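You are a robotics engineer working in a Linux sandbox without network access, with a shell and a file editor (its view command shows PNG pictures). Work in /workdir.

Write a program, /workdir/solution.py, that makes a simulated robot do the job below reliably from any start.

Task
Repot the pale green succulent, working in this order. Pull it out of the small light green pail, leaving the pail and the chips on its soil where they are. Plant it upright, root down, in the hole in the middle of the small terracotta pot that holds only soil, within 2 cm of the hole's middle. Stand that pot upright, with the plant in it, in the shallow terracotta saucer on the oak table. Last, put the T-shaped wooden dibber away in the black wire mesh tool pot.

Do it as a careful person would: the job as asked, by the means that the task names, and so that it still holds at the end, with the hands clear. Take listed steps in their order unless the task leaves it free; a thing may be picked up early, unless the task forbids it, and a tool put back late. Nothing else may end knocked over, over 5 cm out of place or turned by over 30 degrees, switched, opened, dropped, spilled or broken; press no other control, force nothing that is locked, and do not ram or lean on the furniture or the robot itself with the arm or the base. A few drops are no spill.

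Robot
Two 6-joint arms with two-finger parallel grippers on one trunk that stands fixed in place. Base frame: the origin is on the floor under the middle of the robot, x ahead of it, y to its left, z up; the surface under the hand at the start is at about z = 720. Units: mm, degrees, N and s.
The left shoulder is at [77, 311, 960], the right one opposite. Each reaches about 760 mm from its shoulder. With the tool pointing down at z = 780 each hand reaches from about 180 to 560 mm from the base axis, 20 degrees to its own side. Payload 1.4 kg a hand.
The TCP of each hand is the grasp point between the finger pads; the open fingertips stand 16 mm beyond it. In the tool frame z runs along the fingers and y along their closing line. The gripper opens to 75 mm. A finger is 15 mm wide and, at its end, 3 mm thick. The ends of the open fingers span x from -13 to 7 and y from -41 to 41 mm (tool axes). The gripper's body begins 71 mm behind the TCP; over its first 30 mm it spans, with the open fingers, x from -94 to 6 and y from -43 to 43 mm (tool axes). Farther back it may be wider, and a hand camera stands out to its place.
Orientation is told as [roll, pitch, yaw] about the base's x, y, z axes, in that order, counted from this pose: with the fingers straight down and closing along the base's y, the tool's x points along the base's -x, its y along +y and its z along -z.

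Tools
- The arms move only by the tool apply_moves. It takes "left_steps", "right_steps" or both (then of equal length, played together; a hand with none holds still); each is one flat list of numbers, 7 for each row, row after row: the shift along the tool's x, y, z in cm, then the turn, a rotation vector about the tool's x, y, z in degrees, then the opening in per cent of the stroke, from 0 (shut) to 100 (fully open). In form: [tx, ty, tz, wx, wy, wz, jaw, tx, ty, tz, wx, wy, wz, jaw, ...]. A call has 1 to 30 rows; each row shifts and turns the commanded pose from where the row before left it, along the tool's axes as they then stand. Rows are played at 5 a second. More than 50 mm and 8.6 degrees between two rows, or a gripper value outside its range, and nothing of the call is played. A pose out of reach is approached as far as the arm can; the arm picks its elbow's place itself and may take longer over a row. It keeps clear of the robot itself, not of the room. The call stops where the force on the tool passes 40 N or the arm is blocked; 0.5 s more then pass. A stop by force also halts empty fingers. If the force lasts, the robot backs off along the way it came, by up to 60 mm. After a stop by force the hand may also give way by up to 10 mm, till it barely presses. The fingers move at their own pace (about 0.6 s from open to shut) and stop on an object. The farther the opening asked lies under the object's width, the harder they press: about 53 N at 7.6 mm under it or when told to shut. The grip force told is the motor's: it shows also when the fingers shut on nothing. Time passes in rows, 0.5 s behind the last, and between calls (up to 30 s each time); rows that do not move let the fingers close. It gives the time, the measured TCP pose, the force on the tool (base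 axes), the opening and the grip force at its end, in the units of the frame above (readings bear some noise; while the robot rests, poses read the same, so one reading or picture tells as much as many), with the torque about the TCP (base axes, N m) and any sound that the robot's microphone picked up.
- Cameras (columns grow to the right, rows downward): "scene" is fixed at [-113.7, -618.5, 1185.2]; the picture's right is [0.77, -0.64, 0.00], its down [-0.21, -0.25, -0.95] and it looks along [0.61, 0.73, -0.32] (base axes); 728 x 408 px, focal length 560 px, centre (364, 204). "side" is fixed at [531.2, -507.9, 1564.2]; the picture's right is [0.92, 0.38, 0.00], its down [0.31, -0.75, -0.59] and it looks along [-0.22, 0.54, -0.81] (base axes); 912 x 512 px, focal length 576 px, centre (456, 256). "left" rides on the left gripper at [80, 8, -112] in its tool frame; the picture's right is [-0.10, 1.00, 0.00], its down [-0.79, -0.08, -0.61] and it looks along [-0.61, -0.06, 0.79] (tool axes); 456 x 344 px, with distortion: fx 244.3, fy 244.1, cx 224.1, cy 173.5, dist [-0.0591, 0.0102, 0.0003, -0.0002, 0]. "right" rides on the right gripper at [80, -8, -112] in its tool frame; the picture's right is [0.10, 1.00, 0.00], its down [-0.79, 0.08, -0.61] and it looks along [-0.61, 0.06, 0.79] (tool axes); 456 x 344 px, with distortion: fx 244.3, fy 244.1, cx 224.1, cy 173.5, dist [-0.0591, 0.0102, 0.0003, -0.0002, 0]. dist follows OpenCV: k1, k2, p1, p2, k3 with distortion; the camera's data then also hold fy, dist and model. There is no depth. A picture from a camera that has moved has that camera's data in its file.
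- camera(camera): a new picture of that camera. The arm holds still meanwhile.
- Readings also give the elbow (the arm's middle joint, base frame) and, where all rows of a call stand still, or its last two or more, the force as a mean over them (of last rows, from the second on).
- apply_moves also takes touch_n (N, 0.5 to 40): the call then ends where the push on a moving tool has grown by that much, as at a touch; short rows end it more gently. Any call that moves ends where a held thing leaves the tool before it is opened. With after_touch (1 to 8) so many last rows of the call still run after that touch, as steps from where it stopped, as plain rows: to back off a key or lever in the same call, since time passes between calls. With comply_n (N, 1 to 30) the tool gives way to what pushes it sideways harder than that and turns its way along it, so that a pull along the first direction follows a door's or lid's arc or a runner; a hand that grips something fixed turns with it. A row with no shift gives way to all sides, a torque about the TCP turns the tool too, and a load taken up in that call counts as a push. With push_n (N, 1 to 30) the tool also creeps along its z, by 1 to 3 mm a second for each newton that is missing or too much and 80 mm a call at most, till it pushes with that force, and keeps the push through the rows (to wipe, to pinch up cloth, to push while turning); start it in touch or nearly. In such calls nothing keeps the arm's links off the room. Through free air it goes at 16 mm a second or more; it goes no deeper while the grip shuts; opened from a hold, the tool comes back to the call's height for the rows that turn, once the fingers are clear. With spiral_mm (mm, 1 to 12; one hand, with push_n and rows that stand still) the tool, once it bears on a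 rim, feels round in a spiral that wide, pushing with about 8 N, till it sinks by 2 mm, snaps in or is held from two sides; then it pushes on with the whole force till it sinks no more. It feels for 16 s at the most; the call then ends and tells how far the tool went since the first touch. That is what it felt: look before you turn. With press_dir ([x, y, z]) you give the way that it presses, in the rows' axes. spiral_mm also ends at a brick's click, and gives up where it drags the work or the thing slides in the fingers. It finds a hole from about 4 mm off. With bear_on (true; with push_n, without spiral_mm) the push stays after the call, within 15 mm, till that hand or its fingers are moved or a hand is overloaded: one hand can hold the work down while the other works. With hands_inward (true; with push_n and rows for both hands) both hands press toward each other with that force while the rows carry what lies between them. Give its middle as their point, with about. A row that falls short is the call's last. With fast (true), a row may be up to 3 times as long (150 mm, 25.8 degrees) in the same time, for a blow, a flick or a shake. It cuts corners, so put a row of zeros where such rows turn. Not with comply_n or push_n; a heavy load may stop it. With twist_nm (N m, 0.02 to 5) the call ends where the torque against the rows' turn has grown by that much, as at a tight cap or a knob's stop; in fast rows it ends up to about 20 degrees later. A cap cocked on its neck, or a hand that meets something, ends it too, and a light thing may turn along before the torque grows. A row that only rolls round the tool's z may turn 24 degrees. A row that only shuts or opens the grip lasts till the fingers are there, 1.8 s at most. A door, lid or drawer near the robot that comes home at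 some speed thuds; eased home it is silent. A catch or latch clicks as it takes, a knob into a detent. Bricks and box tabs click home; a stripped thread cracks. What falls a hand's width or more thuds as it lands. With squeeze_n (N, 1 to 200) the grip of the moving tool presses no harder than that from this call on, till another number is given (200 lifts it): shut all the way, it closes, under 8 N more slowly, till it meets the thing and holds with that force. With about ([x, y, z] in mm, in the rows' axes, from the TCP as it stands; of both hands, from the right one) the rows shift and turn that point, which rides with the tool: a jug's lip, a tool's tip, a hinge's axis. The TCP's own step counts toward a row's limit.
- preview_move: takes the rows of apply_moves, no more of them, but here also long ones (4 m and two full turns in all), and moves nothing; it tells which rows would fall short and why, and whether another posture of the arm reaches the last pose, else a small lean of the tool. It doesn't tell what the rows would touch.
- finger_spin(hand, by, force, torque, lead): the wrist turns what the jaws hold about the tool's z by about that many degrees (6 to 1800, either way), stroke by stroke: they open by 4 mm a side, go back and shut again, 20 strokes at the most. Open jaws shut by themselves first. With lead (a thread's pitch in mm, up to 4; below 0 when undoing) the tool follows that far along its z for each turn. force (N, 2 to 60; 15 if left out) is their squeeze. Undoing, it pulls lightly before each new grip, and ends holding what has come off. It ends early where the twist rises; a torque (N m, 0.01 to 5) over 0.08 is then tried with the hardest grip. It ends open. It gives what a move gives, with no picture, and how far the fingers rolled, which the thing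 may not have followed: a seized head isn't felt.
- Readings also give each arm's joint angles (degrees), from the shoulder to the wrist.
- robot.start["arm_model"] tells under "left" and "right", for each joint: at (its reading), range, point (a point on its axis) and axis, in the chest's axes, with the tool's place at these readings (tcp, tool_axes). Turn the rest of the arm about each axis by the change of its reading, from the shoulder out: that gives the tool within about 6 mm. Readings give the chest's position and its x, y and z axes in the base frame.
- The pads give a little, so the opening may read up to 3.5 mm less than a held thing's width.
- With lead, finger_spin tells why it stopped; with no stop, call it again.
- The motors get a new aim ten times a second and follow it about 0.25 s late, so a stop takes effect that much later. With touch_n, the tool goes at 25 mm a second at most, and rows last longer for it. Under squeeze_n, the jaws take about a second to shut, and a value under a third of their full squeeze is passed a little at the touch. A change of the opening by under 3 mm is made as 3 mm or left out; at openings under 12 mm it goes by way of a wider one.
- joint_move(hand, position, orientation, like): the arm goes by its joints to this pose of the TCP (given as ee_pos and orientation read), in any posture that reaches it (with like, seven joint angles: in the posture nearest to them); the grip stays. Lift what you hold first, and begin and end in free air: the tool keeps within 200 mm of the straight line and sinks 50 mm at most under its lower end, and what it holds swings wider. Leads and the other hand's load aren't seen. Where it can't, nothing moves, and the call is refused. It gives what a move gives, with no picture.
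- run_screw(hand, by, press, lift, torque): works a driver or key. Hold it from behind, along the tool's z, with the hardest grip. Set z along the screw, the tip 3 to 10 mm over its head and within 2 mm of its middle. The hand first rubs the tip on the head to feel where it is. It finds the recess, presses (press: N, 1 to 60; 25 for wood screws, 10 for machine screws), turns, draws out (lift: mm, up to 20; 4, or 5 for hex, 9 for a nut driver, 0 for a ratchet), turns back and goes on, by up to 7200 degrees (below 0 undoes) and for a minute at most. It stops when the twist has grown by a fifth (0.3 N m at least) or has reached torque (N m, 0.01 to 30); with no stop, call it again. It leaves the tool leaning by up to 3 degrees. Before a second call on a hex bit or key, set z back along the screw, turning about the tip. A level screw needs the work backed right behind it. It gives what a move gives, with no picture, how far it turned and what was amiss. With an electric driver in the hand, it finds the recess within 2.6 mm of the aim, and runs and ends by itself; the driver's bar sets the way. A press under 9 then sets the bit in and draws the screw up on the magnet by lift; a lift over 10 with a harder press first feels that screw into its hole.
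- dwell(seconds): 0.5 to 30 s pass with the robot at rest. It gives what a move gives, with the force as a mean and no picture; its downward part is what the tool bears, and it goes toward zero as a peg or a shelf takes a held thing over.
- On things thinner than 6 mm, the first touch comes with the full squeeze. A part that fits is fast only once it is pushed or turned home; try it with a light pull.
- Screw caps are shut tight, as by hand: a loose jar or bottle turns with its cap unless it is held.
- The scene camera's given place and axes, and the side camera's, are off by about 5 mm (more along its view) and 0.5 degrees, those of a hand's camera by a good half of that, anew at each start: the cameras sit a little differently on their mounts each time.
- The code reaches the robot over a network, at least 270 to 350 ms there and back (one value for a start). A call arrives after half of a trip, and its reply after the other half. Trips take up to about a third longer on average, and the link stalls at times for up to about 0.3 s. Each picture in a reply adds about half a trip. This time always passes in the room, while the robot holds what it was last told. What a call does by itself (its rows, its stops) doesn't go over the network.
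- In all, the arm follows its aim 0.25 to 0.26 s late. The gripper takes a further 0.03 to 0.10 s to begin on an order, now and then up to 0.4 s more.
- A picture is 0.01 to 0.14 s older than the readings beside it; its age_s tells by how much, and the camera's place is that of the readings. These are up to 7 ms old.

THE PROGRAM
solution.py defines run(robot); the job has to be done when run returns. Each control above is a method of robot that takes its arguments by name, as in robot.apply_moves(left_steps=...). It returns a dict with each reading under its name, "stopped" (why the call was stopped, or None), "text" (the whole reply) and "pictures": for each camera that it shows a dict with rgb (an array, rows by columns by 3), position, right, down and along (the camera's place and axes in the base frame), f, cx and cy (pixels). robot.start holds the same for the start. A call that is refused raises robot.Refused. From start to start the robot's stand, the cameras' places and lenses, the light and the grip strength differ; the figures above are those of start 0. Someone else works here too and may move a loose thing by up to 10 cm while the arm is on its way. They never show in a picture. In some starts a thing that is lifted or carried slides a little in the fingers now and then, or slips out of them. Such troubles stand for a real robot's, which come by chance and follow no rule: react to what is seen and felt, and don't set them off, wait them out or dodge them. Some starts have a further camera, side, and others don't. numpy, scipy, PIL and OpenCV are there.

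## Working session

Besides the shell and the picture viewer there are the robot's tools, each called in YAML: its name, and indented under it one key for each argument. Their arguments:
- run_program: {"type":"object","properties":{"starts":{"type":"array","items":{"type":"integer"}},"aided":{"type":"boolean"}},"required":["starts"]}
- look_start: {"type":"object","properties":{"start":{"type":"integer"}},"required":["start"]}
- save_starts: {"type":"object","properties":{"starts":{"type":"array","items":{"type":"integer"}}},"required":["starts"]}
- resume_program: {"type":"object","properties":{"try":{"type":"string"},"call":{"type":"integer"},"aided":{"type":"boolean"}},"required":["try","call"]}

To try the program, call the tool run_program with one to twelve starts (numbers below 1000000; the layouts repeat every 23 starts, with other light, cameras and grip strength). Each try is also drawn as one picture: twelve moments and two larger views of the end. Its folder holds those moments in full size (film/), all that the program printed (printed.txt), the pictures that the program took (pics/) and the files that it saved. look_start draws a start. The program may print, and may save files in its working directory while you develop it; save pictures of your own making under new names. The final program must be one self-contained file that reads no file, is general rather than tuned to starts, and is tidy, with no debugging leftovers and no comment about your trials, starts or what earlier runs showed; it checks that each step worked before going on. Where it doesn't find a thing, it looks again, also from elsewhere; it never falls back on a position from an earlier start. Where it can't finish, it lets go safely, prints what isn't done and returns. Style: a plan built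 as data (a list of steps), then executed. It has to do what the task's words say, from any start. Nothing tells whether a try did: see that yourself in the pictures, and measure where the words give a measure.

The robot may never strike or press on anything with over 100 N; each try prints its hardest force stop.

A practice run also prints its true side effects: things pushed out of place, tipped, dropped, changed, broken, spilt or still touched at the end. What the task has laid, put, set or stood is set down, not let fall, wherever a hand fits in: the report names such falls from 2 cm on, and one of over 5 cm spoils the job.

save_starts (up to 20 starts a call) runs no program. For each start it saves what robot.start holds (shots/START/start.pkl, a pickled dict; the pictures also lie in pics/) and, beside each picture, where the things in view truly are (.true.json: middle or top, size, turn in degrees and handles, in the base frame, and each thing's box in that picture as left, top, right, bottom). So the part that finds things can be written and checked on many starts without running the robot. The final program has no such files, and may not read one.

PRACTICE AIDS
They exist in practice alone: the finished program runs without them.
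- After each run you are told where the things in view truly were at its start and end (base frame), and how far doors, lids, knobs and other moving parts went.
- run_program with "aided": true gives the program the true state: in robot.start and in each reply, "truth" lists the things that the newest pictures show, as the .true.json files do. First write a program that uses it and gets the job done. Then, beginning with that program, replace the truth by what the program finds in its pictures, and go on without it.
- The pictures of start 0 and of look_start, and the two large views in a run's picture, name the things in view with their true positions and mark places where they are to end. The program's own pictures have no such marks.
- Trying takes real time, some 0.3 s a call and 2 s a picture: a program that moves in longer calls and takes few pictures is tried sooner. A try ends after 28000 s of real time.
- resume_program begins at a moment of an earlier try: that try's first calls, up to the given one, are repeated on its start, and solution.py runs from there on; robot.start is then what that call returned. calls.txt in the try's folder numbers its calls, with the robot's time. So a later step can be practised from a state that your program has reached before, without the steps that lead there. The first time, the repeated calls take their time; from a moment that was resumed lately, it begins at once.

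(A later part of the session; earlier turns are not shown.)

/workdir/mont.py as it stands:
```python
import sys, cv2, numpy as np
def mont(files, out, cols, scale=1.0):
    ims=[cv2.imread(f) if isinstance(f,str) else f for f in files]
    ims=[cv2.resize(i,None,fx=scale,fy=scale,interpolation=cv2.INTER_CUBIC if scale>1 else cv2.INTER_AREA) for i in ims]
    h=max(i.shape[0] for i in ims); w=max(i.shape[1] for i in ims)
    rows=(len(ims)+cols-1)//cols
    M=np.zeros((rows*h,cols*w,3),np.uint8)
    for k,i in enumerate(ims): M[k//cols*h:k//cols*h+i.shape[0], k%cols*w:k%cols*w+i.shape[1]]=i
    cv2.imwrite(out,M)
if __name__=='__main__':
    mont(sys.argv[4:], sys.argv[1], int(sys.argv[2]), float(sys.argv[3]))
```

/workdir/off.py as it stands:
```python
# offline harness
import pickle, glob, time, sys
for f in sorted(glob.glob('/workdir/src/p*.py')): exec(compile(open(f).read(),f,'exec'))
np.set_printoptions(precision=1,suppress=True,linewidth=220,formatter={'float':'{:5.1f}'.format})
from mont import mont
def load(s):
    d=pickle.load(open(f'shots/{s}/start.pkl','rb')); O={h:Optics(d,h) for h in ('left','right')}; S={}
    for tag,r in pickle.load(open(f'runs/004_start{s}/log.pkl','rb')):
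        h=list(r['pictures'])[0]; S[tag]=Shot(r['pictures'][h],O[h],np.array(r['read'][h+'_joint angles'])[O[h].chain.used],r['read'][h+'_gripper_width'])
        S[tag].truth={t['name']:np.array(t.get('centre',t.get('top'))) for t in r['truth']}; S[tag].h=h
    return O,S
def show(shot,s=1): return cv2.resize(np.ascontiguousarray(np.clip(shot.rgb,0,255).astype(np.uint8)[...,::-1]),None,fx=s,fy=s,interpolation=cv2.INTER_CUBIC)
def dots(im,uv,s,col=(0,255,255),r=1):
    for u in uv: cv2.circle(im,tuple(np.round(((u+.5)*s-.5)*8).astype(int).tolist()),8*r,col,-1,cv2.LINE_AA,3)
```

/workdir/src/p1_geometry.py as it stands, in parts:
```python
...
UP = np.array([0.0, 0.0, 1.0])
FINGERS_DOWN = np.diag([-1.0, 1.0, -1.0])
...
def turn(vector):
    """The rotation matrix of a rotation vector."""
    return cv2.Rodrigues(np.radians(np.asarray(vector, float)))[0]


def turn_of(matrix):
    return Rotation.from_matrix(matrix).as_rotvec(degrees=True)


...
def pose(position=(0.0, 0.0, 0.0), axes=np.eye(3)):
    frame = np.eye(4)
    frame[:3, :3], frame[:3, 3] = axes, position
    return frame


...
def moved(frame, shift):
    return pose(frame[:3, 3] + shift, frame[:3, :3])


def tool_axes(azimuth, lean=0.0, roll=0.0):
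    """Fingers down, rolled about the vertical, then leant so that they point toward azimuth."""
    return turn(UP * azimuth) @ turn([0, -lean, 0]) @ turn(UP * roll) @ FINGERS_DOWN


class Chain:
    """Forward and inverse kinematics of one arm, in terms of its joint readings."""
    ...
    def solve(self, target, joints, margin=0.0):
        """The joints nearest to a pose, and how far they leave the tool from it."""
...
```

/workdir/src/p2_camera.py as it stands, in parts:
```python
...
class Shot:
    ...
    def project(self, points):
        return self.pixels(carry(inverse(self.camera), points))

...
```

View /workdir/start0/pics/000_side.png

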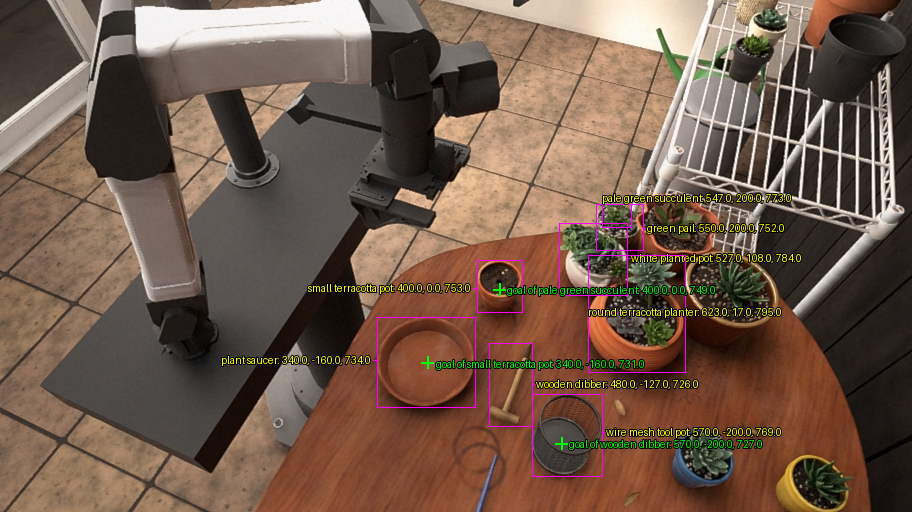

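```bash
cd /workdir && cat t7.py t9.py t10.py lib0.py; cat shots/0/pics/000_side.true.json | head -c 3000
```

```text
from off import *
V,X=pickle.load(open('ba.pkl','rb')); ALL={}
G=turn([.1,.75,.8]); c0=np.array([450,0,780.])
for s in (0,1,2,3,4,5,8,10):
    O,S=load(s); t=time.time()
    use=[S[k] for k in ('s1','s2','s3','s4','s5','s6','l1','l2','l3','pail1','pail4','lpot1','lpot4')]
    for h in O: calibrate_mount(O[h],[x for x in use if x.h==h])
    for x in S.values(): x.locate(); x.mask_gripper()
    P=calibrate_joints(list(O.values()),use)
    for x in S.values(): x.locate()
    z=P[np.abs(P[:,2]-720)<6,2]
    print(s,'t %.1f'%(time.time()-t),len(P),'table',len(z),np.median(z).round(1))
    for h in O:
        E=[]
        for v in V:
            if v['s']==s and v['h']==h and v['n']>50:
                x=S[v['tag']]; E.append(np.r_[x.eye+v['off']-(G@(v['P']-c0-[3.5,-2,2])+c0),turn_of(x.camera[:3,:3]@(G@v['Rt']).T)])
        print('  ',h[0],O[h].mount_shift,O[h].errors,'| mean',np.mean(E,0),'sd',np.std(E,0))
    ALL[s]=(O,S,P)
pickle.dump(ALL,open('tmp/cal.pkl','wb'))
from off import *
ALL=pickle.load(open('tmp/cal.pkl','rb'))
OFF={'green pail':(150,200),'small terracotta pot':(0,0),'saucer':(-60,-160),'mesh pot':(170,-200)}
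for v in (PAIL,POT,SAUCER,MESH_POT,PLANTED_POT):
    print(v.name); res={}; t=time.time()
    for s,(O,S,P) in ALL.items():
        pot0=S['start'].truth['plant saucer']+[60,160,0]; table=np.median(P[np.abs(P[:,2]-720)<6,2])
        for tag,x in S.items():
            T=np.r_[pot0[:2]+OFF.get(v.name,(0,0)),720]
            if v is POT and 'small terracotta pot' in x.truth: T[:2]=x.truth[v.name][:2]
            vis=x.sees(x.project(T+v.height*UP+v.radius*ring_angles((0,180),0))).mean()
            r=find_vessel(x,v,table)
            if r is not None and (np.linalg.norm(r[0]-T)>25 or v is PLANTED_POT): print('  FALSE',s,tag,r[0]-T,round(r[1],2))
            elif r is not None or vis>.8: res.setdefault(tag,[]).append(None if r is None else np.r_[r[0]-T-[0,0,table-720],r[1]*10])
    for tag,R in res.items():
        G=[r for r in R if r is not None]
        if v is not PLANTED_POT: print('  %6s %d/%d'%(tag,len(G),len(R)),*((np.mean(G,0),np.std(G,0)) if G else ()))
    print(time.time()-t)
from off import *
import dataclasses as dc
ALL=pickle.load(open('tmp/cal.pkl','rb'))
def overlay(x,v,foot,W=60):
    c=x.project(foot+v.height*.8*UP); sc=np.linalg.norm(foot+v.height*UP-x.eye)/244; w=int(v.radius*1.5/sc); s=400/(2*w)
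    M=np.array([[s,0,200-s*c[0]],[0,s,200-s*c[1]]]); im=cv2.warpAffine(show(x),M,(400,400),flags=cv2.INTER_CUBIC)
    for e in v.edges:
        p,n=edge_pixels(x,e,foot,ring_angles(e.arc,bearing(x.eye-foot))); f,r=find_edges(e.sign*x.channel(e.mix),p,n,2.5)
        dots(im,p*s+M[:,2],1,(0,255,255)); dots(im,(f*s+M[:,2])[r>e.contrast],1,(255,0,255))
    return im
if __name__=='__main__':
  out=[]
  for s,tag in ((1,'pail2'),(5,'pail3'),(10,'pail1'),(2,'l2')):
    O,S,P=ALL[s]; x=S[tag]; T=np.r_[S['start'].truth['plant saucer'][:2]+[207,360],720]; f,q=fit_vessel(x,PAIL,T); print(s,tag,f-T,q,colours_match(x,PAIL,f)); out.append(overlay(x,PAIL,f))
  for s in ALL:
    O,S,P=ALL[s]
    for tag in ('s1','s2','s3','l2','lpot2'):
        x=S[tag]
        if 'small terracotta pot' not in x.truth or find_vessel(x,POT,720.5): continue
        T=np.r_[x.truth['small terracotta pot'][:2]-[3.5,0],720]; f,q=fit_vessel(x,POT,T)
        uv=x.project(f+56*UP+np.linspace(8,24,5)[:,None,None]*ring_angles((0,180),0,10)); l=100*np.log(sample(x.rgb,uv).reshape(-1,3)+4)
        print(s,tag,f-T,round(q,2),colours_match(x,POT,f),np.percentile(l[:,0]-l[:,1],[10,50,90]),np.percentile(l[:,1]-l[:,2],[10,50,90]))
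        if len(out)<6: out.append(overlay(x,POT,f))
  O,S,P=ALL[2]
  for v,tag,T in((POT,'lpot3',[347,0,720]),(MESH_POT,'mesh1',[517,-200,720])):
    f,q=fit_vessel(S[tag],v,T); out.append(overlay(S[tag],v,f))
  mont(out,'tmp/m1.png',4)
import numpy as np, pickle
from scipy.spatial.transform import Rotation as Rot
R0=np.diag([-1.,1.,-1.])
def rpy(r,p,y): return Rot.from_euler('xyz',[r,p,y],degrees=True).as_matrix()@R0
def to_rpy(R): return Rot.from_matrix(R@R0).as_euler('xyz',degrees=True)
def rv(v): return Rot.from_rotvec(v,degrees=True).as_matrix()
def lg(R): return Rot.from_matrix(R).as_rotvec(degrees=True)
class Kin:
    def __init__(s,m,chest=(0,0,960.)):
        k=[0,1,3,4,5,6]
        s.at=np.array(m['at'])[k]; s.rng=np.array(m['range'])[k]; s.pt=np.array(m['point'])[k]+chest; s.ax=np.array(m['axis'])[k]
        s.ax/=np.linalg.norm(s.ax,axis=1)[:,None]
        s.tcp=np.array(m['tcp'])+chest; s.R=Rot.from_matrix(np.array(m['tool_axes']).T).as_matrix()
    def fk(s,q,jac=False):
        R=np.eye(3); t=np.zeros(3); A=[];P=[]
        for a,p,d in zip(s.ax,s.pt,q-s.at):
            A.append(R@a); P.append(R@p+t)
            Q=rv(a*d); t=t+R@(p-Q@p); R=R@Q
        p=R@s.tcp+t; Rt=R@s.R
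        if jac:
            A=np.array(A);P=np.array(P)
            return p,Rt,np.vstack([np.cross(A,p-P).T*np.pi/180,A.T]),P
        return p,Rt
    def ik(s,p,R,q=None):
        q=s.at.copy() if q is None else q.copy()
        for i in range(60):
            a,B,J,_=s.fk(q,True)
            e=np.r_[p-a,3*lg(R@B.T)]; J[3:]*=3
            if np.abs(e).max()<.05: break
            d=np.linalg.solve(J.T@J+.05*np.eye(6),J.T@e); d*=min(1,20/np.abs(d).max())
            q=np.clip(q+d,s.rng[:,0],s.rng[:,1])
        return q,np.abs(e).max()
{"time_s": 0.0, "things": [{"name": "green pail", "centre": [550.0, 200.0, 752.0], "size": [76.0, 76.0, 64.0], "yaw": -90.0, "tilt": 0, "foot_top_z": [720.0, 784.0], "box": [596, 204, 643, 250]}, {"name": "pale green succulent", "centre": [547.0, 200.0, 773.0], "size": [50.0, 50.0, 49.0], "yaw": -90.0, "tilt": 0, "foot_top_z": [748.0, 797.0], "box": [602, 204, 631, 227]}, {"name": "planting hole in the small terracotta pot", "top": [400.0, 0.0, 749.0], "size": [10.0, 10.0], "yaw": -90.0}, {"name": "small terracotta pot", "centre": [400.0, 0.0, 753.0], "size": [72.0, 72.0, 66.0], "yaw": -90.0, "tilt": 0, "foot_top_z": [720.0, 786.0], "box": [477, 260, 522, 312]}, {"name": "plant saucer", "centre": [340.0, -160.0, 734.0], "size": [150.0, 150.0, 28.0], "yaw": -90.0, "tilt": 0, "foot_top_z": [720.0, 748.0], "box": [377, 317, 475, 407]}, {"name": "wooden dibber", "centre": [480.0, -127.0, 726.0], "size": [139.0, 44.0, 14.0], "yaw": -90.0, "tilt": 1, "foot_top_z": [717.0, 734.0], "box": [489, 343, 532, 426]}, {"name": "wire mesh tool pot", "centre": [570.0, -200.0, 769.0], "size": [80.0, 80.0, 98.0], "yaw": -90.0, "tilt": 0, "foot_top_z": [720.0, 818.0], "box": [532, 394, 602, 476]}, {"name": "white planted pot", "centre": [527.0, 108.0, 784.0],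 "size": [115.0, 121.0, 128.0], "yaw": -90.0, "tilt": 0, "foot_top_z": [720.0, 848.0], "box": [559, 223, 627, 295]}, {"name": "round terracotta planter", "centre": [623.0, 17.0, 795.0], "size": [157.0, 147.0, 150.0], "yaw": -90.0, "tilt": 0, "foot_top_z": [720.0, 870.0], "box": [588, 255, 685, 372]}]}
```

```bash
cd /workdir && cat > exp1.py <<'EOF'
import pickle
def run(robot):
    st=robot.start; ch=Chain(st,'right'); LOG=[]
    def rd(r): return pose(r['right_ee_pos'],Rotation.from_euler('xyz',r['right_orientation'],degrees=True).as_matrix()@FINGERS_DOWN)
    aim=rd(st)
    def go(T,tag,n=1,hold=0,jaw=100,**kw):
        nonlocal aim
        w=turn_of(aim[:3,:3].T@T[:3,:3]); d=T[:3,3]-aim[:3,3]; n=int(max(n,np.ceil(np.linalg.norm(d)/30),np.ceil(np.linalg.norm(w)/7))); rows=[]; R=aim[:3,:3]
        for i in range(n): rows+=list(R.T@d/n/10)+list(w/n)+[jaw]; R=R@turn(w/n)
        r=robot.apply_moves(right_steps=[float(x) for x in rows]+[0,0,0,0,0,0,jaw]*hold,**kw); aim=T
        LOG.append((tag,T,{k:v for k,v in r.items() if k!='pictures'})); return r
    p=robot.preview_move(right_steps=[0,0,0,0,0,0,100]); LOG.append(('pre',aim,p))
    T0=pose([400,-270,850],tool_axes(5))
    r=robot.joint_move(hand='right',position=[400,-270,850],orientation=[0,0,5]); aim=T0; LOG.append(('jm',T0,r))
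    for ax in range(3):
        for s in [20]+[2]*2+[-2]*8+[2]*8+[-22]:
            go(moved(aim,np.eye(3)[ax]*s),'ax%d'%ax)
    r=robot.dwell(seconds=3); LOG.append(('dwell',aim,r))
    for i in range(3):
        go(moved(aim,UP*-40),'down',n=[2,8,20][i]); go(moved(aim,UP*40),'up',n=[2,8,20][i])
    go(moved(aim,UP*-90),'down',n=5,jaw=0)
    r=go(moved(aim,UP*-45),'touch',n=22,jaw=0,touch_n=3)
    p=robot.preview_move(right_steps=[0,0,0,0,0,0,0]); LOG.append(('pre',aim,p))
    go(aim,'still',jaw=0)
    go(moved(aim,UP*90),'up',n=5,jaw=0)
    go(moved(aim,UP*-40),'down',n=5,jaw=0)
    pickle.dump((LOG,{k:v for k,v in st.items() if k!='pictures'}),open('log.pkl','wb'))
EOF
cat src/p1_geometry.py exp1.py > solution.py
```

```text
(no output)
```

run_program:
  starts: [2]
  aided: true

```text
start 2: the program ran to its end; ended at 97 s after 75 calls; force stops 0; side effects: none; picture: runs/005_start2/film.png
truly, at the start (base frame, mm): green pail middle [500.0, 200.0, 752.0], turned -90.0 degrees; pale green succulent middle [497.0, 199.0, 773.0], turned -90.0 degrees; planting hole in the small terracotta pot top [350.0, 0.0, 749.0], turned -90.0 degrees; small terracotta pot middle [350.0, 0.0, 753.0], turned -90.0 degrees; plant saucer middle [290.0, -160.0, 734.0], turned -90.0 degrees; wooden dibber middle [430.0, -127.0, 726.0], turned -90.0 degrees; wire mesh tool pot middle [520.0, -200.0, 769.0], turned -90.0 degrees; white planted pot middle [477.0, 108.0, 784.0], turned -90.0 degrees; round terracotta planter middle [574.0, 17.0, 795.0], turned -90.0 degrees; coir tuft middle [515.0, 224.0, 771.0], turned 173.0 degrees; lime succulent middle [639.0, 617.0, 893.0], turned -90.0 degrees; dry leaf middle [589.0, -110.0, 722.0], turned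 -54.0 degrees; leaf brush middle [445.0, -360.0, 725.0], turned -87.0 degrees; black glazed pot middle [640.0, 620.0, 866.0], turned -90.0 degrees; pebble middle [584.0, 249.0, 800.0], turned -168.0 degrees
truly, at the end (base frame, mm): green pail middle [500.0, 200.0, 752.0], turned -90.0 degrees; pale green succulent middle [497.0, 199.0, 773.0], turned -90.0 degrees; planting hole in the small terracotta pot top [350.0, 0.0, 749.0], turned -90.0 degrees; small terracotta pot middle [350.0, 0.0, 753.0], turned -90.0 degrees; plant saucer middle [290.0, -160.0, 734.0], turned -90.0 degrees; wooden dibber middle [430.0, -127.0, 726.0], turned -90.0 degrees; wire mesh tool pot middle [520.0, -200.0, 769.0], turned -90.0 degrees; leaf brush middle [445.0, -360.0, 725.0], turned -87.0 degrees; bare-root green succulent middle [496.0, -399.0, 727.0], turned -85.0 degrees; bare-root red-tipped succulent middle [591.0, -418.0, 729.0], turned 59.0 degrees; leaf cutting middle [479.0, -500.0, 723.0], turned -73.0 degrees; dry leaf middle [589.0, -110.0, 722.0], turned -54.0 degrees; leaf cutting middle [551.0, -500.0, 723.0], turned 107.0 degrees; water beaker middle [705.0, -335.0, 767.0], turned 60.0 degrees; leaf cutting middle [599.0, -501.0, 723.0], turned -33.0 degrees; blue-grey succulent middle [701.0, -158.0, 781.0], turned -90.0 degrees
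```

```bash
cd /workdir && cat > a1.py <<'EOF'
from off import *
LOG,st=pickle.load(open('runs/005_start2/log.pkl','rb')); ch=Chain(st,'right'); q=ch.home
def rd(r): return pose(r['right_ee_pos'],Rotation.from_euler('xyz',r['right_orientation'],degrees=True).as_matrix()@FINGERS_DOWN)
np.set_printoptions(formatter={'float':'{:5.2f}'.format})
for tag,T,r in LOG:
    if tag=='pre': print(r); continue
    qa=ch.solve(T,q)[0]; q=ch.solve(rd(r),qa)[0]
    print('%5s %5.1f'%(tag,r['clock']),T[:3,3].round(0).astype(int),rd(r)[:3,3]-T[:3,3],'dq',q-qa,'F',np.round(r['right_contact_force']).astype(int),r['stopped'] or '')
print(LOG[-5][2]['text'] if LOG[-5][0]!='pre' else LOG[-6][2]['text'])
EOF
python3 a1.py
```

```text
{'stopped': None, 'text': 'every row is in reach', 'every row is in reach': '', 'truth': [{'name': 'green pail', 'centre': [500.0, 200.0, 752.0], 'size': [76.0, 76.0, 64.0], 'yaw': -90.0, 'tilt': 0, 'foot_top_z': [720.0, 784.0]}, {'name': 'pale green succulent', 'centre': [497.0, 199.0, 773.0], 'size': [50.0, 50.0, 49.0], 'yaw': -90.0, 'tilt': 0, 'foot_top_z': [748.0, 797.0]}, {'name': 'planting hole in the small terracotta pot', 'top': [350.0, 0.0, 749.0], 'size': [10.0, 10.0], 'yaw': -90.0}, {'name': 'small terracotta pot', 'centre': [350.0, 0.0, 753.0], 'size': [72.0, 72.0, 66.0], 'yaw': -90.0, 'tilt': 0, 'foot_top_z': [720.0, 786.0]}, {'name': 'plant saucer', 'centre': [290.0, -160.0, 734.0], 'size': [150.0, 150.0, 28.0], 'yaw': -90.0, 'tilt': 0, 'foot_top_z': [720.0, 748.0]}, {'name': 'wooden dibber', 'centre': [430.0, -127.0, 726.0], 'size': [139.0, 44.0, 14.0], 'yaw': -90.0, 'tilt': 1, 'foot_top_z': [717.0, 734.0]}, {'name': 'wire mesh tool pot', 'centre': [520.0, -200.0, 769.0], 'size': [80.0, 80.0, 98.0], 'yaw': -90.0, 'tilt': 0, 'foot_top_z': [720.0, 818.0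]}, {'name': 'white planted pot', 'centre': [477.0, 108.0, 784.0], 'size': [115.0, 121.0, 128.0], 'yaw': -90.0, 'tilt': 0, 'foot_top_z': [720.0, 848.0]}, {'name': 'round terracotta planter', 'centre': [574.0, 17.0, 795.0], 'size': [157.0, 147.0, 150.0], 'yaw': -90.0, 'tilt': 0, 'foot_top_z': [720.0, 870.0]}, {'name': 'coir tuft', 'centre': [515.0, 224.0, 771.0], 'size': [12.0, 10.0, 5.0], 'yaw': 173.0, 'tilt': 0, 'foot_top_z': [768.0, 773.0]}, {'name': 'lime succulent', 'centre': [639.0, 617.0, 893.0], 'size': [53.0, 49.0, 50.0], 'yaw': -90.0, 'tilt': 0, 'foot_top_z': [868.0, 918.0]}, {'name': 'dry leaf', 'centre': [589.0, -110.0, 722.0], 'size': [28.0, 11.0, 5.0], 'yaw': -54.0, 'tilt': 26, 'foot_top_z': [716.0, 729.0]}, {'name': 'leaf brush', 'centre': [445.0, -360.0, 725.0], 'size': [225.0, 9.0, 10.0], 'yaw': -87.0, 'tilt': 0, 'foot_top_z': [720.0, 730.0]}, {'name': 'black glazed pot', 'centre': [640.0, 620.0, 866.0], 'size': [72.0, 72.0, 66.0], 'yaw': -90.0, 'tilt': 0, 'foot_top_z': [833.0, 899.0]}, {'name': 'pebble', 'centre': [584.0, 249.0, 800.0], 'size': [17.0, 9.0, 5.0], 'yaw': -168.0, 'tilt': 0, 'foot_top_z': [797.0, 803.0]}], 'pictures': {}}
   jm   1.7 [ 400 -270  850] [ 4.70  0.00  4.40] dq [ 0.04 -0.78 -0.12 -0.60  0.31  0.34] F [0 0 3] 
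  ax0   2.7 [ 420 -270  850] [-0.60 -0.40  2.00] dq [ 0.08 -0.84  0.78 -0.53  0.40  0.38] F [-8  0 -1] 
  ax0   3.9 [ 422 -270  850] [-0.20 -0.10  1.90] dq [ 0.12 -0.85  0.79 -0.65  0.40  0.42] F [-4  0  0] 
  ax0   4.9 [ 424 -270  850] [ 0.10 -0.10  1.80] dq [ 0.13 -0.78  0.71 -0.63  0.40  0.33] F [-5  0  0] 
  ax0   6.0 [ 422 -270  850] [ 2.40 -0.10  1.90] dq [ 0.10 -0.40  0.04 -0.45  0.40  0.30] F [0 0 0] 
  ax0   7.0 [ 420 -270  850] [ 1.20 -0.40  0.10] dq [ 0.07  0.05 -0.14 -0.11  0.40  0.27] F [3 0 0] 
  ax0   8.1 [ 418 -270  850] [-1.10 -0.40 -2.80] dq [ 0.10  0.45  0.04  0.01  0.40  0.30] F [4 1 0] 
  ax0   9.2 [ 416 -270  850] [-0.40 -0.20 -3.20] dq [ 0.12  0.73 -0.29  0.16  0.40  0.32] F [ 4  1 -1] 
  ax0  10.2 [ 414 -270  850] [-1.20 -0.50 -4.00] dq [ 0.09  0.63  0.08 -0.10  0.40  0.29] F [5 1 0] 
  ax0  11.3 [ 412 -270  850] [-0.70 -0.60 -3.20] dq [ 0.07  0.76 -0.30  0.25  0.40  0.27] F [5 0 0] 
  ax0  12.4 [ 410 -270  850] [-2.10 -0.70 -3.70] dq [ 0.08  0.42  0.35 -0.17  0.40  0.18] F [5 0 0] 
  ax0  13.5 [ 408 -270  850] [-1.00 -0.80 -3.30] dq [ 0.05  0.52  0.08 -0.10  0.40  0.15] F [7 1 0] 
  ax0  14.6 [ 410 -270  850] [-3.40 -0.70 -3.50] dq [ 0.10  0.14  0.75 -0.29  0.40  0.20] F [ 1 -1 -1] 
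  ax0  15.7 [ 412 -270  850] [-2.80 -0.80 -2.00] dq [ 0.08 -0.24  0.91 -0.47  0.40  0.18] F [-1  0 -1] 
  ax0  16.7 [ 414 -270  850] [-1.50 -0.40 -0.20] dq [ 0.11 -0.58  0.92 -0.64  0.40  0.31] F [-2  0  0] 
  ax0  17.8 [ 416 -270  850] [-0.10 -0.60  2.40] dq [ 0.06 -0.87  0.69 -0.52  0.40  0.26] F [-5  0  1] 
  ax0  18.8 [ 418 -270  850] [-0.20 -0.60  2.50] dq [ 0.06 -0.90  0.72 -0.52  0.40  0.26] F [-2  0  0] 
  ax0  19.9 [ 420 -270  850] [-0.40 -0.70  1.70] dq [ 0.05 -0.79  0.76 -0.57  0.40  0.25] F [-6  0 -1] 
  ax0  20.9 [ 422 -270  850] [ 0.20 -0.50  1.60] dq [ 0.07 -0.75  0.71 -0.66  0.40  0.27] F [-4  0  0] 
  ax0  22.1 [ 424 -270  850] [-0.30 -0.80  2.50] dq [ 0.03 -0.93  0.79 -0.56  0.40  0.23] F [-8  1 -1] 
  ax0  23.1 [ 402 -270  850] [-1.20 -0.90 -4.00] dq [-0.00  0.91 -0.28  0.27  0.30  0.10] F [ 7  1 -1] 
  ax1  24.2 [ 402 -250  850] [-3.50 -2.80 -4.00] dq [-0.22  0.49  0.41  0.12  0.25 -0.32] F [ 0 -1 -1] 
  ax1  25.2 [ 402 -248  850] [-3.80 -2.70 -3.80] dq [-0.21  0.32  0.60 -0.01  0.25 -0.21] F [ 0 -1 -1] 
  ax1  26.3 [ 402 -246  850] [-3.70 -2.70 -3.90] dq [-0.20  0.35  0.58 -0.02  0.25 -0.30] F [-4 -2 -2] 
  ax1  27.4 [ 402 -248  850] [-2.50 -1.70 -3.40] dq [-0.10  0.39  0.35 -0.03  0.26  0.00] F [ 0  0 -1] 
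  ax1  28.5 [ 402 -250  850] [-2.50 -0.30 -3.30] dq [ 0.11  0.42  0.28  0.01  0.26  0.21] F [-1  0 -1] 
  ax1  29.6 [ 402 -252  850] [-2.10  0.80 -3.20] dq [ 0.25  0.52  0.09  0.10  0.26  0.45] F [0 0 0] 
  ax1  30.7 [ 402 -254  850] [-1.90  0.60 -2.90] dq [ 0.22  0.53  0.01  0.17  0.27  0.42] F [2 1 0] 
  ax1  31.7 [ 402 -256  850] [-1.60  0.80 -3.00] dq [ 0.23  0.60 -0.08  0.19  0.27  0.53] F [ 1  0 -2] 
  ax1  32.8 [ 402 -258  850] [-1.60  1.00 -3.10] dq [ 0.27  0.61 -0.07  0.17  0.27  0.47] F [ 2  0 -1] 
  ax1  33.9 [ 402 -260  850] [-1.30  0.50 -3.00] dq [ 0.19  0.56 -0.03  0.08  0.28  0.39] F [4 1 0] 
  ax1  34.9 [ 402 -262  850] [-1.20  0.50 -3.20] dq [ 0.19  0.69 -0.17  0.19  0.28  0.39] F [5 2 0] 
  ax1  36.0 [ 402 -260  850] [-1.40 -0.90 -3.00] dq [ 0.00  0.60 -0.07  0.18  0.28  0.10] F [3 0 0] 
  ax1  37.0 [ 402 -258  850] [-1.70 -1.70 -3.20] dq [-0.10  0.54  0.07  0.10  0.28 -0.10] F [-1 -1  0] 
  ax1  38.3 [ 402 -256  850] [-1.70 -2.70 -3.30] dq [-0.25  0.52  0.12  0.07  0.28 -0.25] F [ 3 -1 -2] 
  ax1  39.4 [ 402 -254  850] [-1.90 -2.20 -3.20] dq [-0.16  0.48  0.16  0.07  0.27 -0.26] F [-1  0 -1] 
  ax1  40.5 [ 402 -252  850] [-2.20 -2.30 -2.80] dq [-0.17  0.39  0.21  0.11  0.27 -0.27] F [ 0  0 -1] 
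  ax1  41.7 [ 402 -250  850] [-2.10 -2.50 -3.20] dq [-0.21  0.43  0.24  0.04  0.27 -0.21] F [ 0 -1 -1] 
  ax1  42.7 [ 402 -248  850] [-2.40 -2.10 -2.90] dq [-0.13  0.36  0.28  0.07  0.26 -0.23] F [ 0 -1 -1] 
  ax1  43.8 [ 402 -246  850] [-2.90 -2.60 -3.00] dq [-0.20  0.16  0.60 -0.15  0.26 -0.20] F [ 0 -1 -1] 
  ax1  44.9 [ 402 -268  850] [-0.30  0.70 -2.80] dq [ 0.21  0.74 -0.37  0.23  0.29  0.41] F [4 1 0] 
  ax2  45.9 [ 402 -268  870] [-2.70 -0.30 -5.80] dq [ 0.10  0.70  0.49 -0.28  0.29  0.30] F [-2  0 -2] 
  ax2  46.9 [ 402 -268  872] [-2.00  0.10 -6.00] dq [ 0.14  0.76  0.42 -0.38  0.29  0.34] F [ 0  0 -1] 
  ax2  48.1 [ 402 -268  874] [-2.50  0.00 -6.70] dq [ 0.14  0.79  0.56 -0.45  0.29  0.34] F [ 0  0 -2] 
  ax2  49.1 [ 402 -268  872] [-2.10  0.00 -4.90] dq [ 0.13  0.66  0.32 -0.17  0.29  0.33] F [ 2  1 -1] 
  ax2  50.2 [ 402 -268  870] [-1.60  0.30 -3.00] dq [ 0.17  0.54  0.02  0.14  0.29  0.37] F [2 1 0] 
  ax2  51.2 [ 402 -268  868] [-0.40  0.20 -1.50] dq [ 0.14  0.40 -0.18  0.18  0.30  0.34] F [3 0 0] 
  ax2  52.3 [ 402 -268  866] [ 0.70  0.40  0.20] dq [ 0.15  0.32 -0.51  0.39  0.29  0.35] F [2 1 1] 
  ax2  53.3 [ 402 -268  864] [ 0.80  0.30  1.00] dq [ 0.14  0.10 -0.39  0.29  0.30  0.34] F [3 0 1] 
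  ax2  54.4 [ 402 -268  862] [ 0.40  0.30  1.20] dq [ 0.14 -0.00 -0.29  0.29  0.30  0.34] F [2 1 1] 
  ax2  55.5 [ 402 -268  860] [ 1.40  0.30  2.50] dq [ 0.13 -0.08 -0.52  0.40  0.30  0.33] F [2 0 2] 
  ax2  56.6 [ 402 -268  858] [ 1.60  0.60  2.80] dq [ 0.17 -0.24 -0.37  0.22  0.30  0.37] F [1 0 2] 
  ax2  57.6 [ 402 -268  860] [ 0.80  0.30  0.60] dq [ 0.14 -0.06 -0.09 -0.05  0.30  0.34] F [-1  2  0] 
  ax2  58.8 [ 402 -268  862] [ 0.50  0.20 -1.20] dq [ 0.13  0.02  0.22 -0.44  0.30  0.33] F [1 0 0] 
  ax2  59.9 [ 402 -268  864] [-1.30  0.10 -2.70] dq [ 0.14  0.13  0.50 -0.42  0.30  0.34] F [-2  0 -2] 
  ax2  61.0 [ 402 -268  866] [-1.70  0.20 -4.10] dq [ 0.16  0.33  0.55 -0.48  0.30  0.36] F [ 1  0 -1] 
  ax2  62.0 [ 402 -268  868] [-2.20 -0.20 -4.10] dq [ 0.10  0.40  0.48 -0.28  0.29  0.30] F [-2  0 -3] 
  ax2  63.2 [ 402 -268  870] [-2.30 -0.20 -5.30] dq [ 0.11  0.56  0.55 -0.40  0.29  0.31] F [ 0  0 -1] 
  ax2  64.2 [ 402 -268  872] [-1.80 -0.10 -5.60] dq [ 0.11  0.68  0.44 -0.41  0.29  0.31] F [-1  0 -1] 
  ax2  65.3 [ 402 -268  874] [-2.40 -0.20 -7.00] dq [ 0.11  0.74  0.70 -0.63  0.29  0.31] F [ 0  1 -1] 
  ax2  66.4 [ 402 -268  852] [ 2.20  0.50  4.90] dq [ 0.15 -0.76 -0.17  0.03  0.31  0.35] F [0 0 2] 
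dwell  70.2 [ 402 -268  852] [ 1.90  0.20  4.90] dq [ 0.11 -0.74 -0.19  0.13  0.31  0.31] F [0 1 2] 
 down  71.5 [ 402 -268  812] [ 2.90  0.40  4.80] dq [ 0.13 -0.74 -0.18  0.03  0.31  0.33] F [0 0 2] 
   up  72.8 [ 402 -268  852] [-3.20 -0.70 -6.50] dq [ 0.04  0.63  0.76 -0.58  0.29  0.24] F [-3  1 -2] 
 down  75.2 [ 402 -268  812] [ 1.80  0.20  5.20] dq [ 0.11 -0.82 -0.12  0.25  0.31  0.31] F [-1  0  3] 
   up  77.8 [ 402 -268  852] [-3.20 -0.20 -5.80] dq [ 0.12  0.67  0.54 -0.31  0.29  0.32] F [ 0  0 -3] 
 down  82.7 [ 402 -268  812] [ 2.40  0.10  5.00] dq [ 0.09 -0.69 -0.29  0.28  0.31  0.29] F [2 0 2] 
   up  87.6 [ 402 -268  852] [-2.50 -0.30 -6.20] dq [ 0.09  0.85  0.36 -0.30  0.29  0.29] F [-2  0 -2] 
 down  89.5 [ 402 -268  762] [ 3.20 -0.10  4.90] dq [-0.05 -0.77 -0.16  0.13  0.11  0.25] F [-2  1  2] 
touch  91.2 [ 402 -268  717] [ 0.70  0.30 44.20] dq [ 0.10 -6.55 -0.71  7.06  0.20  0.30] F [ 2  1 -1] stopped in row 4 (right hand): the force on the tool changed by as much as was asked; the commanded pose now lies on the row's line, as far along as the tool got
{'stopped': None, 'text': 'every row is in reach', 'every row is in reach': '', 'truth': [{'name': 'green pail', 'centre': [500.0, 200.0, 752.0], 'size': [76.0, 76.0, 64.0], 'yaw': -90.0, 'tilt': 0, 'foot_top_z': [720.0, 784.0]}, {'name': 'pale green succulent', 'centre': [497.0, 199.0, 773.0], 'size': [50.0, 50.0, 49.0], 'yaw': -90.0, 'tilt': 0, 'foot_top_z': [748.0, 797.0]}, {'name': 'planting hole in the small terracotta pot', 'top': [350.0, 0.0, 749.0], 'size': [10.0, 10.0], 'yaw': -90.0}, {'name': 'small terracotta pot', 'centre': [350.0, 0.0, 753.0], 'size': [72.0, 72.0, 66.0], 'yaw': -90.0, 'tilt': 0, 'foot_top_z': [720.0, 786.0]}, {'name': 'plant saucer', 'centre': [290.0, -160.0, 734.0], 'size':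 [150.0, 150.0, 28.0], 'yaw': -90.0, 'tilt': 0, 'foot_top_z': [720.0, 748.0]}, {'name': 'wooden dibber', 'centre': [430.0, -127.0, 726.0], 'size': [139.0, 44.0, 14.0], 'yaw': -90.0, 'tilt': 1, 'foot_top_z': [717.0, 734.0]}, {'name': 'wire mesh tool pot', 'centre': [520.0, -200.0, 769.0], 'size': [80.0, 80.0, 98.0], 'yaw': -90.0, 'tilt': 0, 'foot_top_z': [720.0, 818.0]}, {'name': 'leaf brush', 'centre': [445.0, -360.0, 725.0], 'size': [225.0, 9.0, 10.0], 'yaw': -87.0, 'tilt': 0, 'foot_top_z': [720.0, 730.0]}, {'name': 'bare-root green succulent', 'centre': [496.0, -399.0, 727.0], 'size': [38.0, 40.0, 45.0], 'yaw': -85.0, 'tilt': 68, 'foot_top_z': [693.0, 761.0]}, {'name': 'bare-root red-tipped succulent', 'centre': [591.0, -418.0, 729.0], 'size': [34.0, 39.0, 44.0], 'yaw': 59.0, 'tilt': 68, 'foot_top_z': [703.0, 756.0]}, {'name': 'leaf cutting', 'centre': [479.0, -500.0, 723.0], 'size': [28.0, 15.0, 6.0], 'yaw': -73.0, 'tilt': 22, 'foot_top_z': [715.0, 731.0]}, {'name': 'dry leaf', 'centre': [589.0, -110.0, 722.0], 'size': [28.0, 11.0, 5.0], 'yaw': -54.0, 'tilt': 26, 'foot_top_z': [716.0, 729.0]}, {'name': 'leaf cutting', 'centre': [551.0, -500.0, 723.0], 'size': [28.0, 15.0, 6.0], 'yaw': 107.0, 'tilt': 22, 'foot_top_z': [715.0, 731.0]}, {'name': 'leaf cutting', 'centre': [514.0, -536.0, 723.0], 'size': [28.0, 15.0, 6.0], 'yaw': 7.0, 'tilt': 22, 'foot_top_z': [715.0, 731.0]}, {'name': 'leaf cutting', 'centre': [599.0, -501.0, 723.0], 'size': [28.0, 15.0, 6.0], 'yaw': -33.0, 'tilt': 22, 'foot_top_z': [715.0, 731.0]}, {'name': 'blue glazed pot', 'centre': [700.0, -160.0, 753.0], 'size': [72.0, 72.0, 66.0], 'yaw': -90.0, 'tilt': 0, 'foot_top_z': [720.0, 786.0]}], 'pictures': {}}
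still  92.7 [ 402 -268  717] [ 0.30  0.00 44.20] dq [ 0.06 -6.54 -0.70  7.15  0.20  0.26] F [ 3  0 -1] 
   up  94.5 [ 402 -268  807] [-3.10 -0.30 38.70] dq [ 0.06 -3.75 -3.58  8.13  0.19  0.26] F [ 0  0 -3] 
 down  96.4 [ 402 -268  767] [ 2.40  0.10 50.20] dq [ 0.00 -6.01 -3.26  8.77  0.10  0.20] F [1 0 2] 
clock: 91.2
left_ee_pos: [256.7, 465.7, 1006.8]
left_orientation: [0.6, 0.2, 0.2]
left_contact_force: [-0.9, 0.7, -0.2]
left_moment: [0.01, 0.0, -0.03]
left_gripper_width: 74.9
left_finger_force: 0.0
left_joint angles: [-34.2, 4.5, 0.0, 93.9, 81.5, 90.6, -34.0]
left_elbow: [93.9, 322.9, 1223.0]
right_ee_pos: [402.7, -267.7, 761.2]
right_orientation: [-0.2, -0.2, 4.8]
right_contact_force: [2.2, 0.6, -1.1]
right_moment: [0.04, 0.03, -0.01]
right_gripper_width: 0.0
right_finger_force: 40.6
right_joint angles: [5.4, 40.5, 0.0, 102.3, 37.0, 90.2, 0.6]
right_elbow: [250.8, -282.2, 1161.2]
right joints allow a turn about the tool's z of: [120.0, -120.0]
chest position: [0.0, -0.1, 960.0]
chest axes: [[1.0, 0.0, 0.0], [0.0, 1.0, 0.0], [0.0, 0.0, 1.0]]
stopped in row 4 (right hand): the force on the tool changed by as much as was asked; the commanded pose now lies on the row's line, as far along as the tool got
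```

```bash
cd /workdir
cat > v1.py <<'EOF'
from off import *
ALL=pickle.load(open('tmp/cal.pkl','rb')); out=[]
for s,tag,name in ((1,'pail2','green pail'),(1,'pail3','green pail'),(5,'pail4','green pail'),(2,'lpot2','small terracotta pot'),(2,'lpot3','small terracotta pot'),(2,'dib1','wooden dibber')):
    O,S,P=ALL[s]; x=S[tag]; T=x.truth[name]+[-3.5,0,25 if name!='wooden dibber' else 0]
    c=x.project(T); w=(55 if name!='wooden dibber' else 80)*244/np.linalg.norm(T-x.eye); k=500/(2*w)
    out.append(cv2.warpAffine(show(x),np.array([[k,0,250-k*c[0]],[0,k,250-k*c[1]]]),(500,500),flags=cv2.INTER_CUBIC))
mont(out,'tmp/m1.png',3)
EOF
rm -f tmp/m1.png; python3 v1.py
```

```text
(no output)
```

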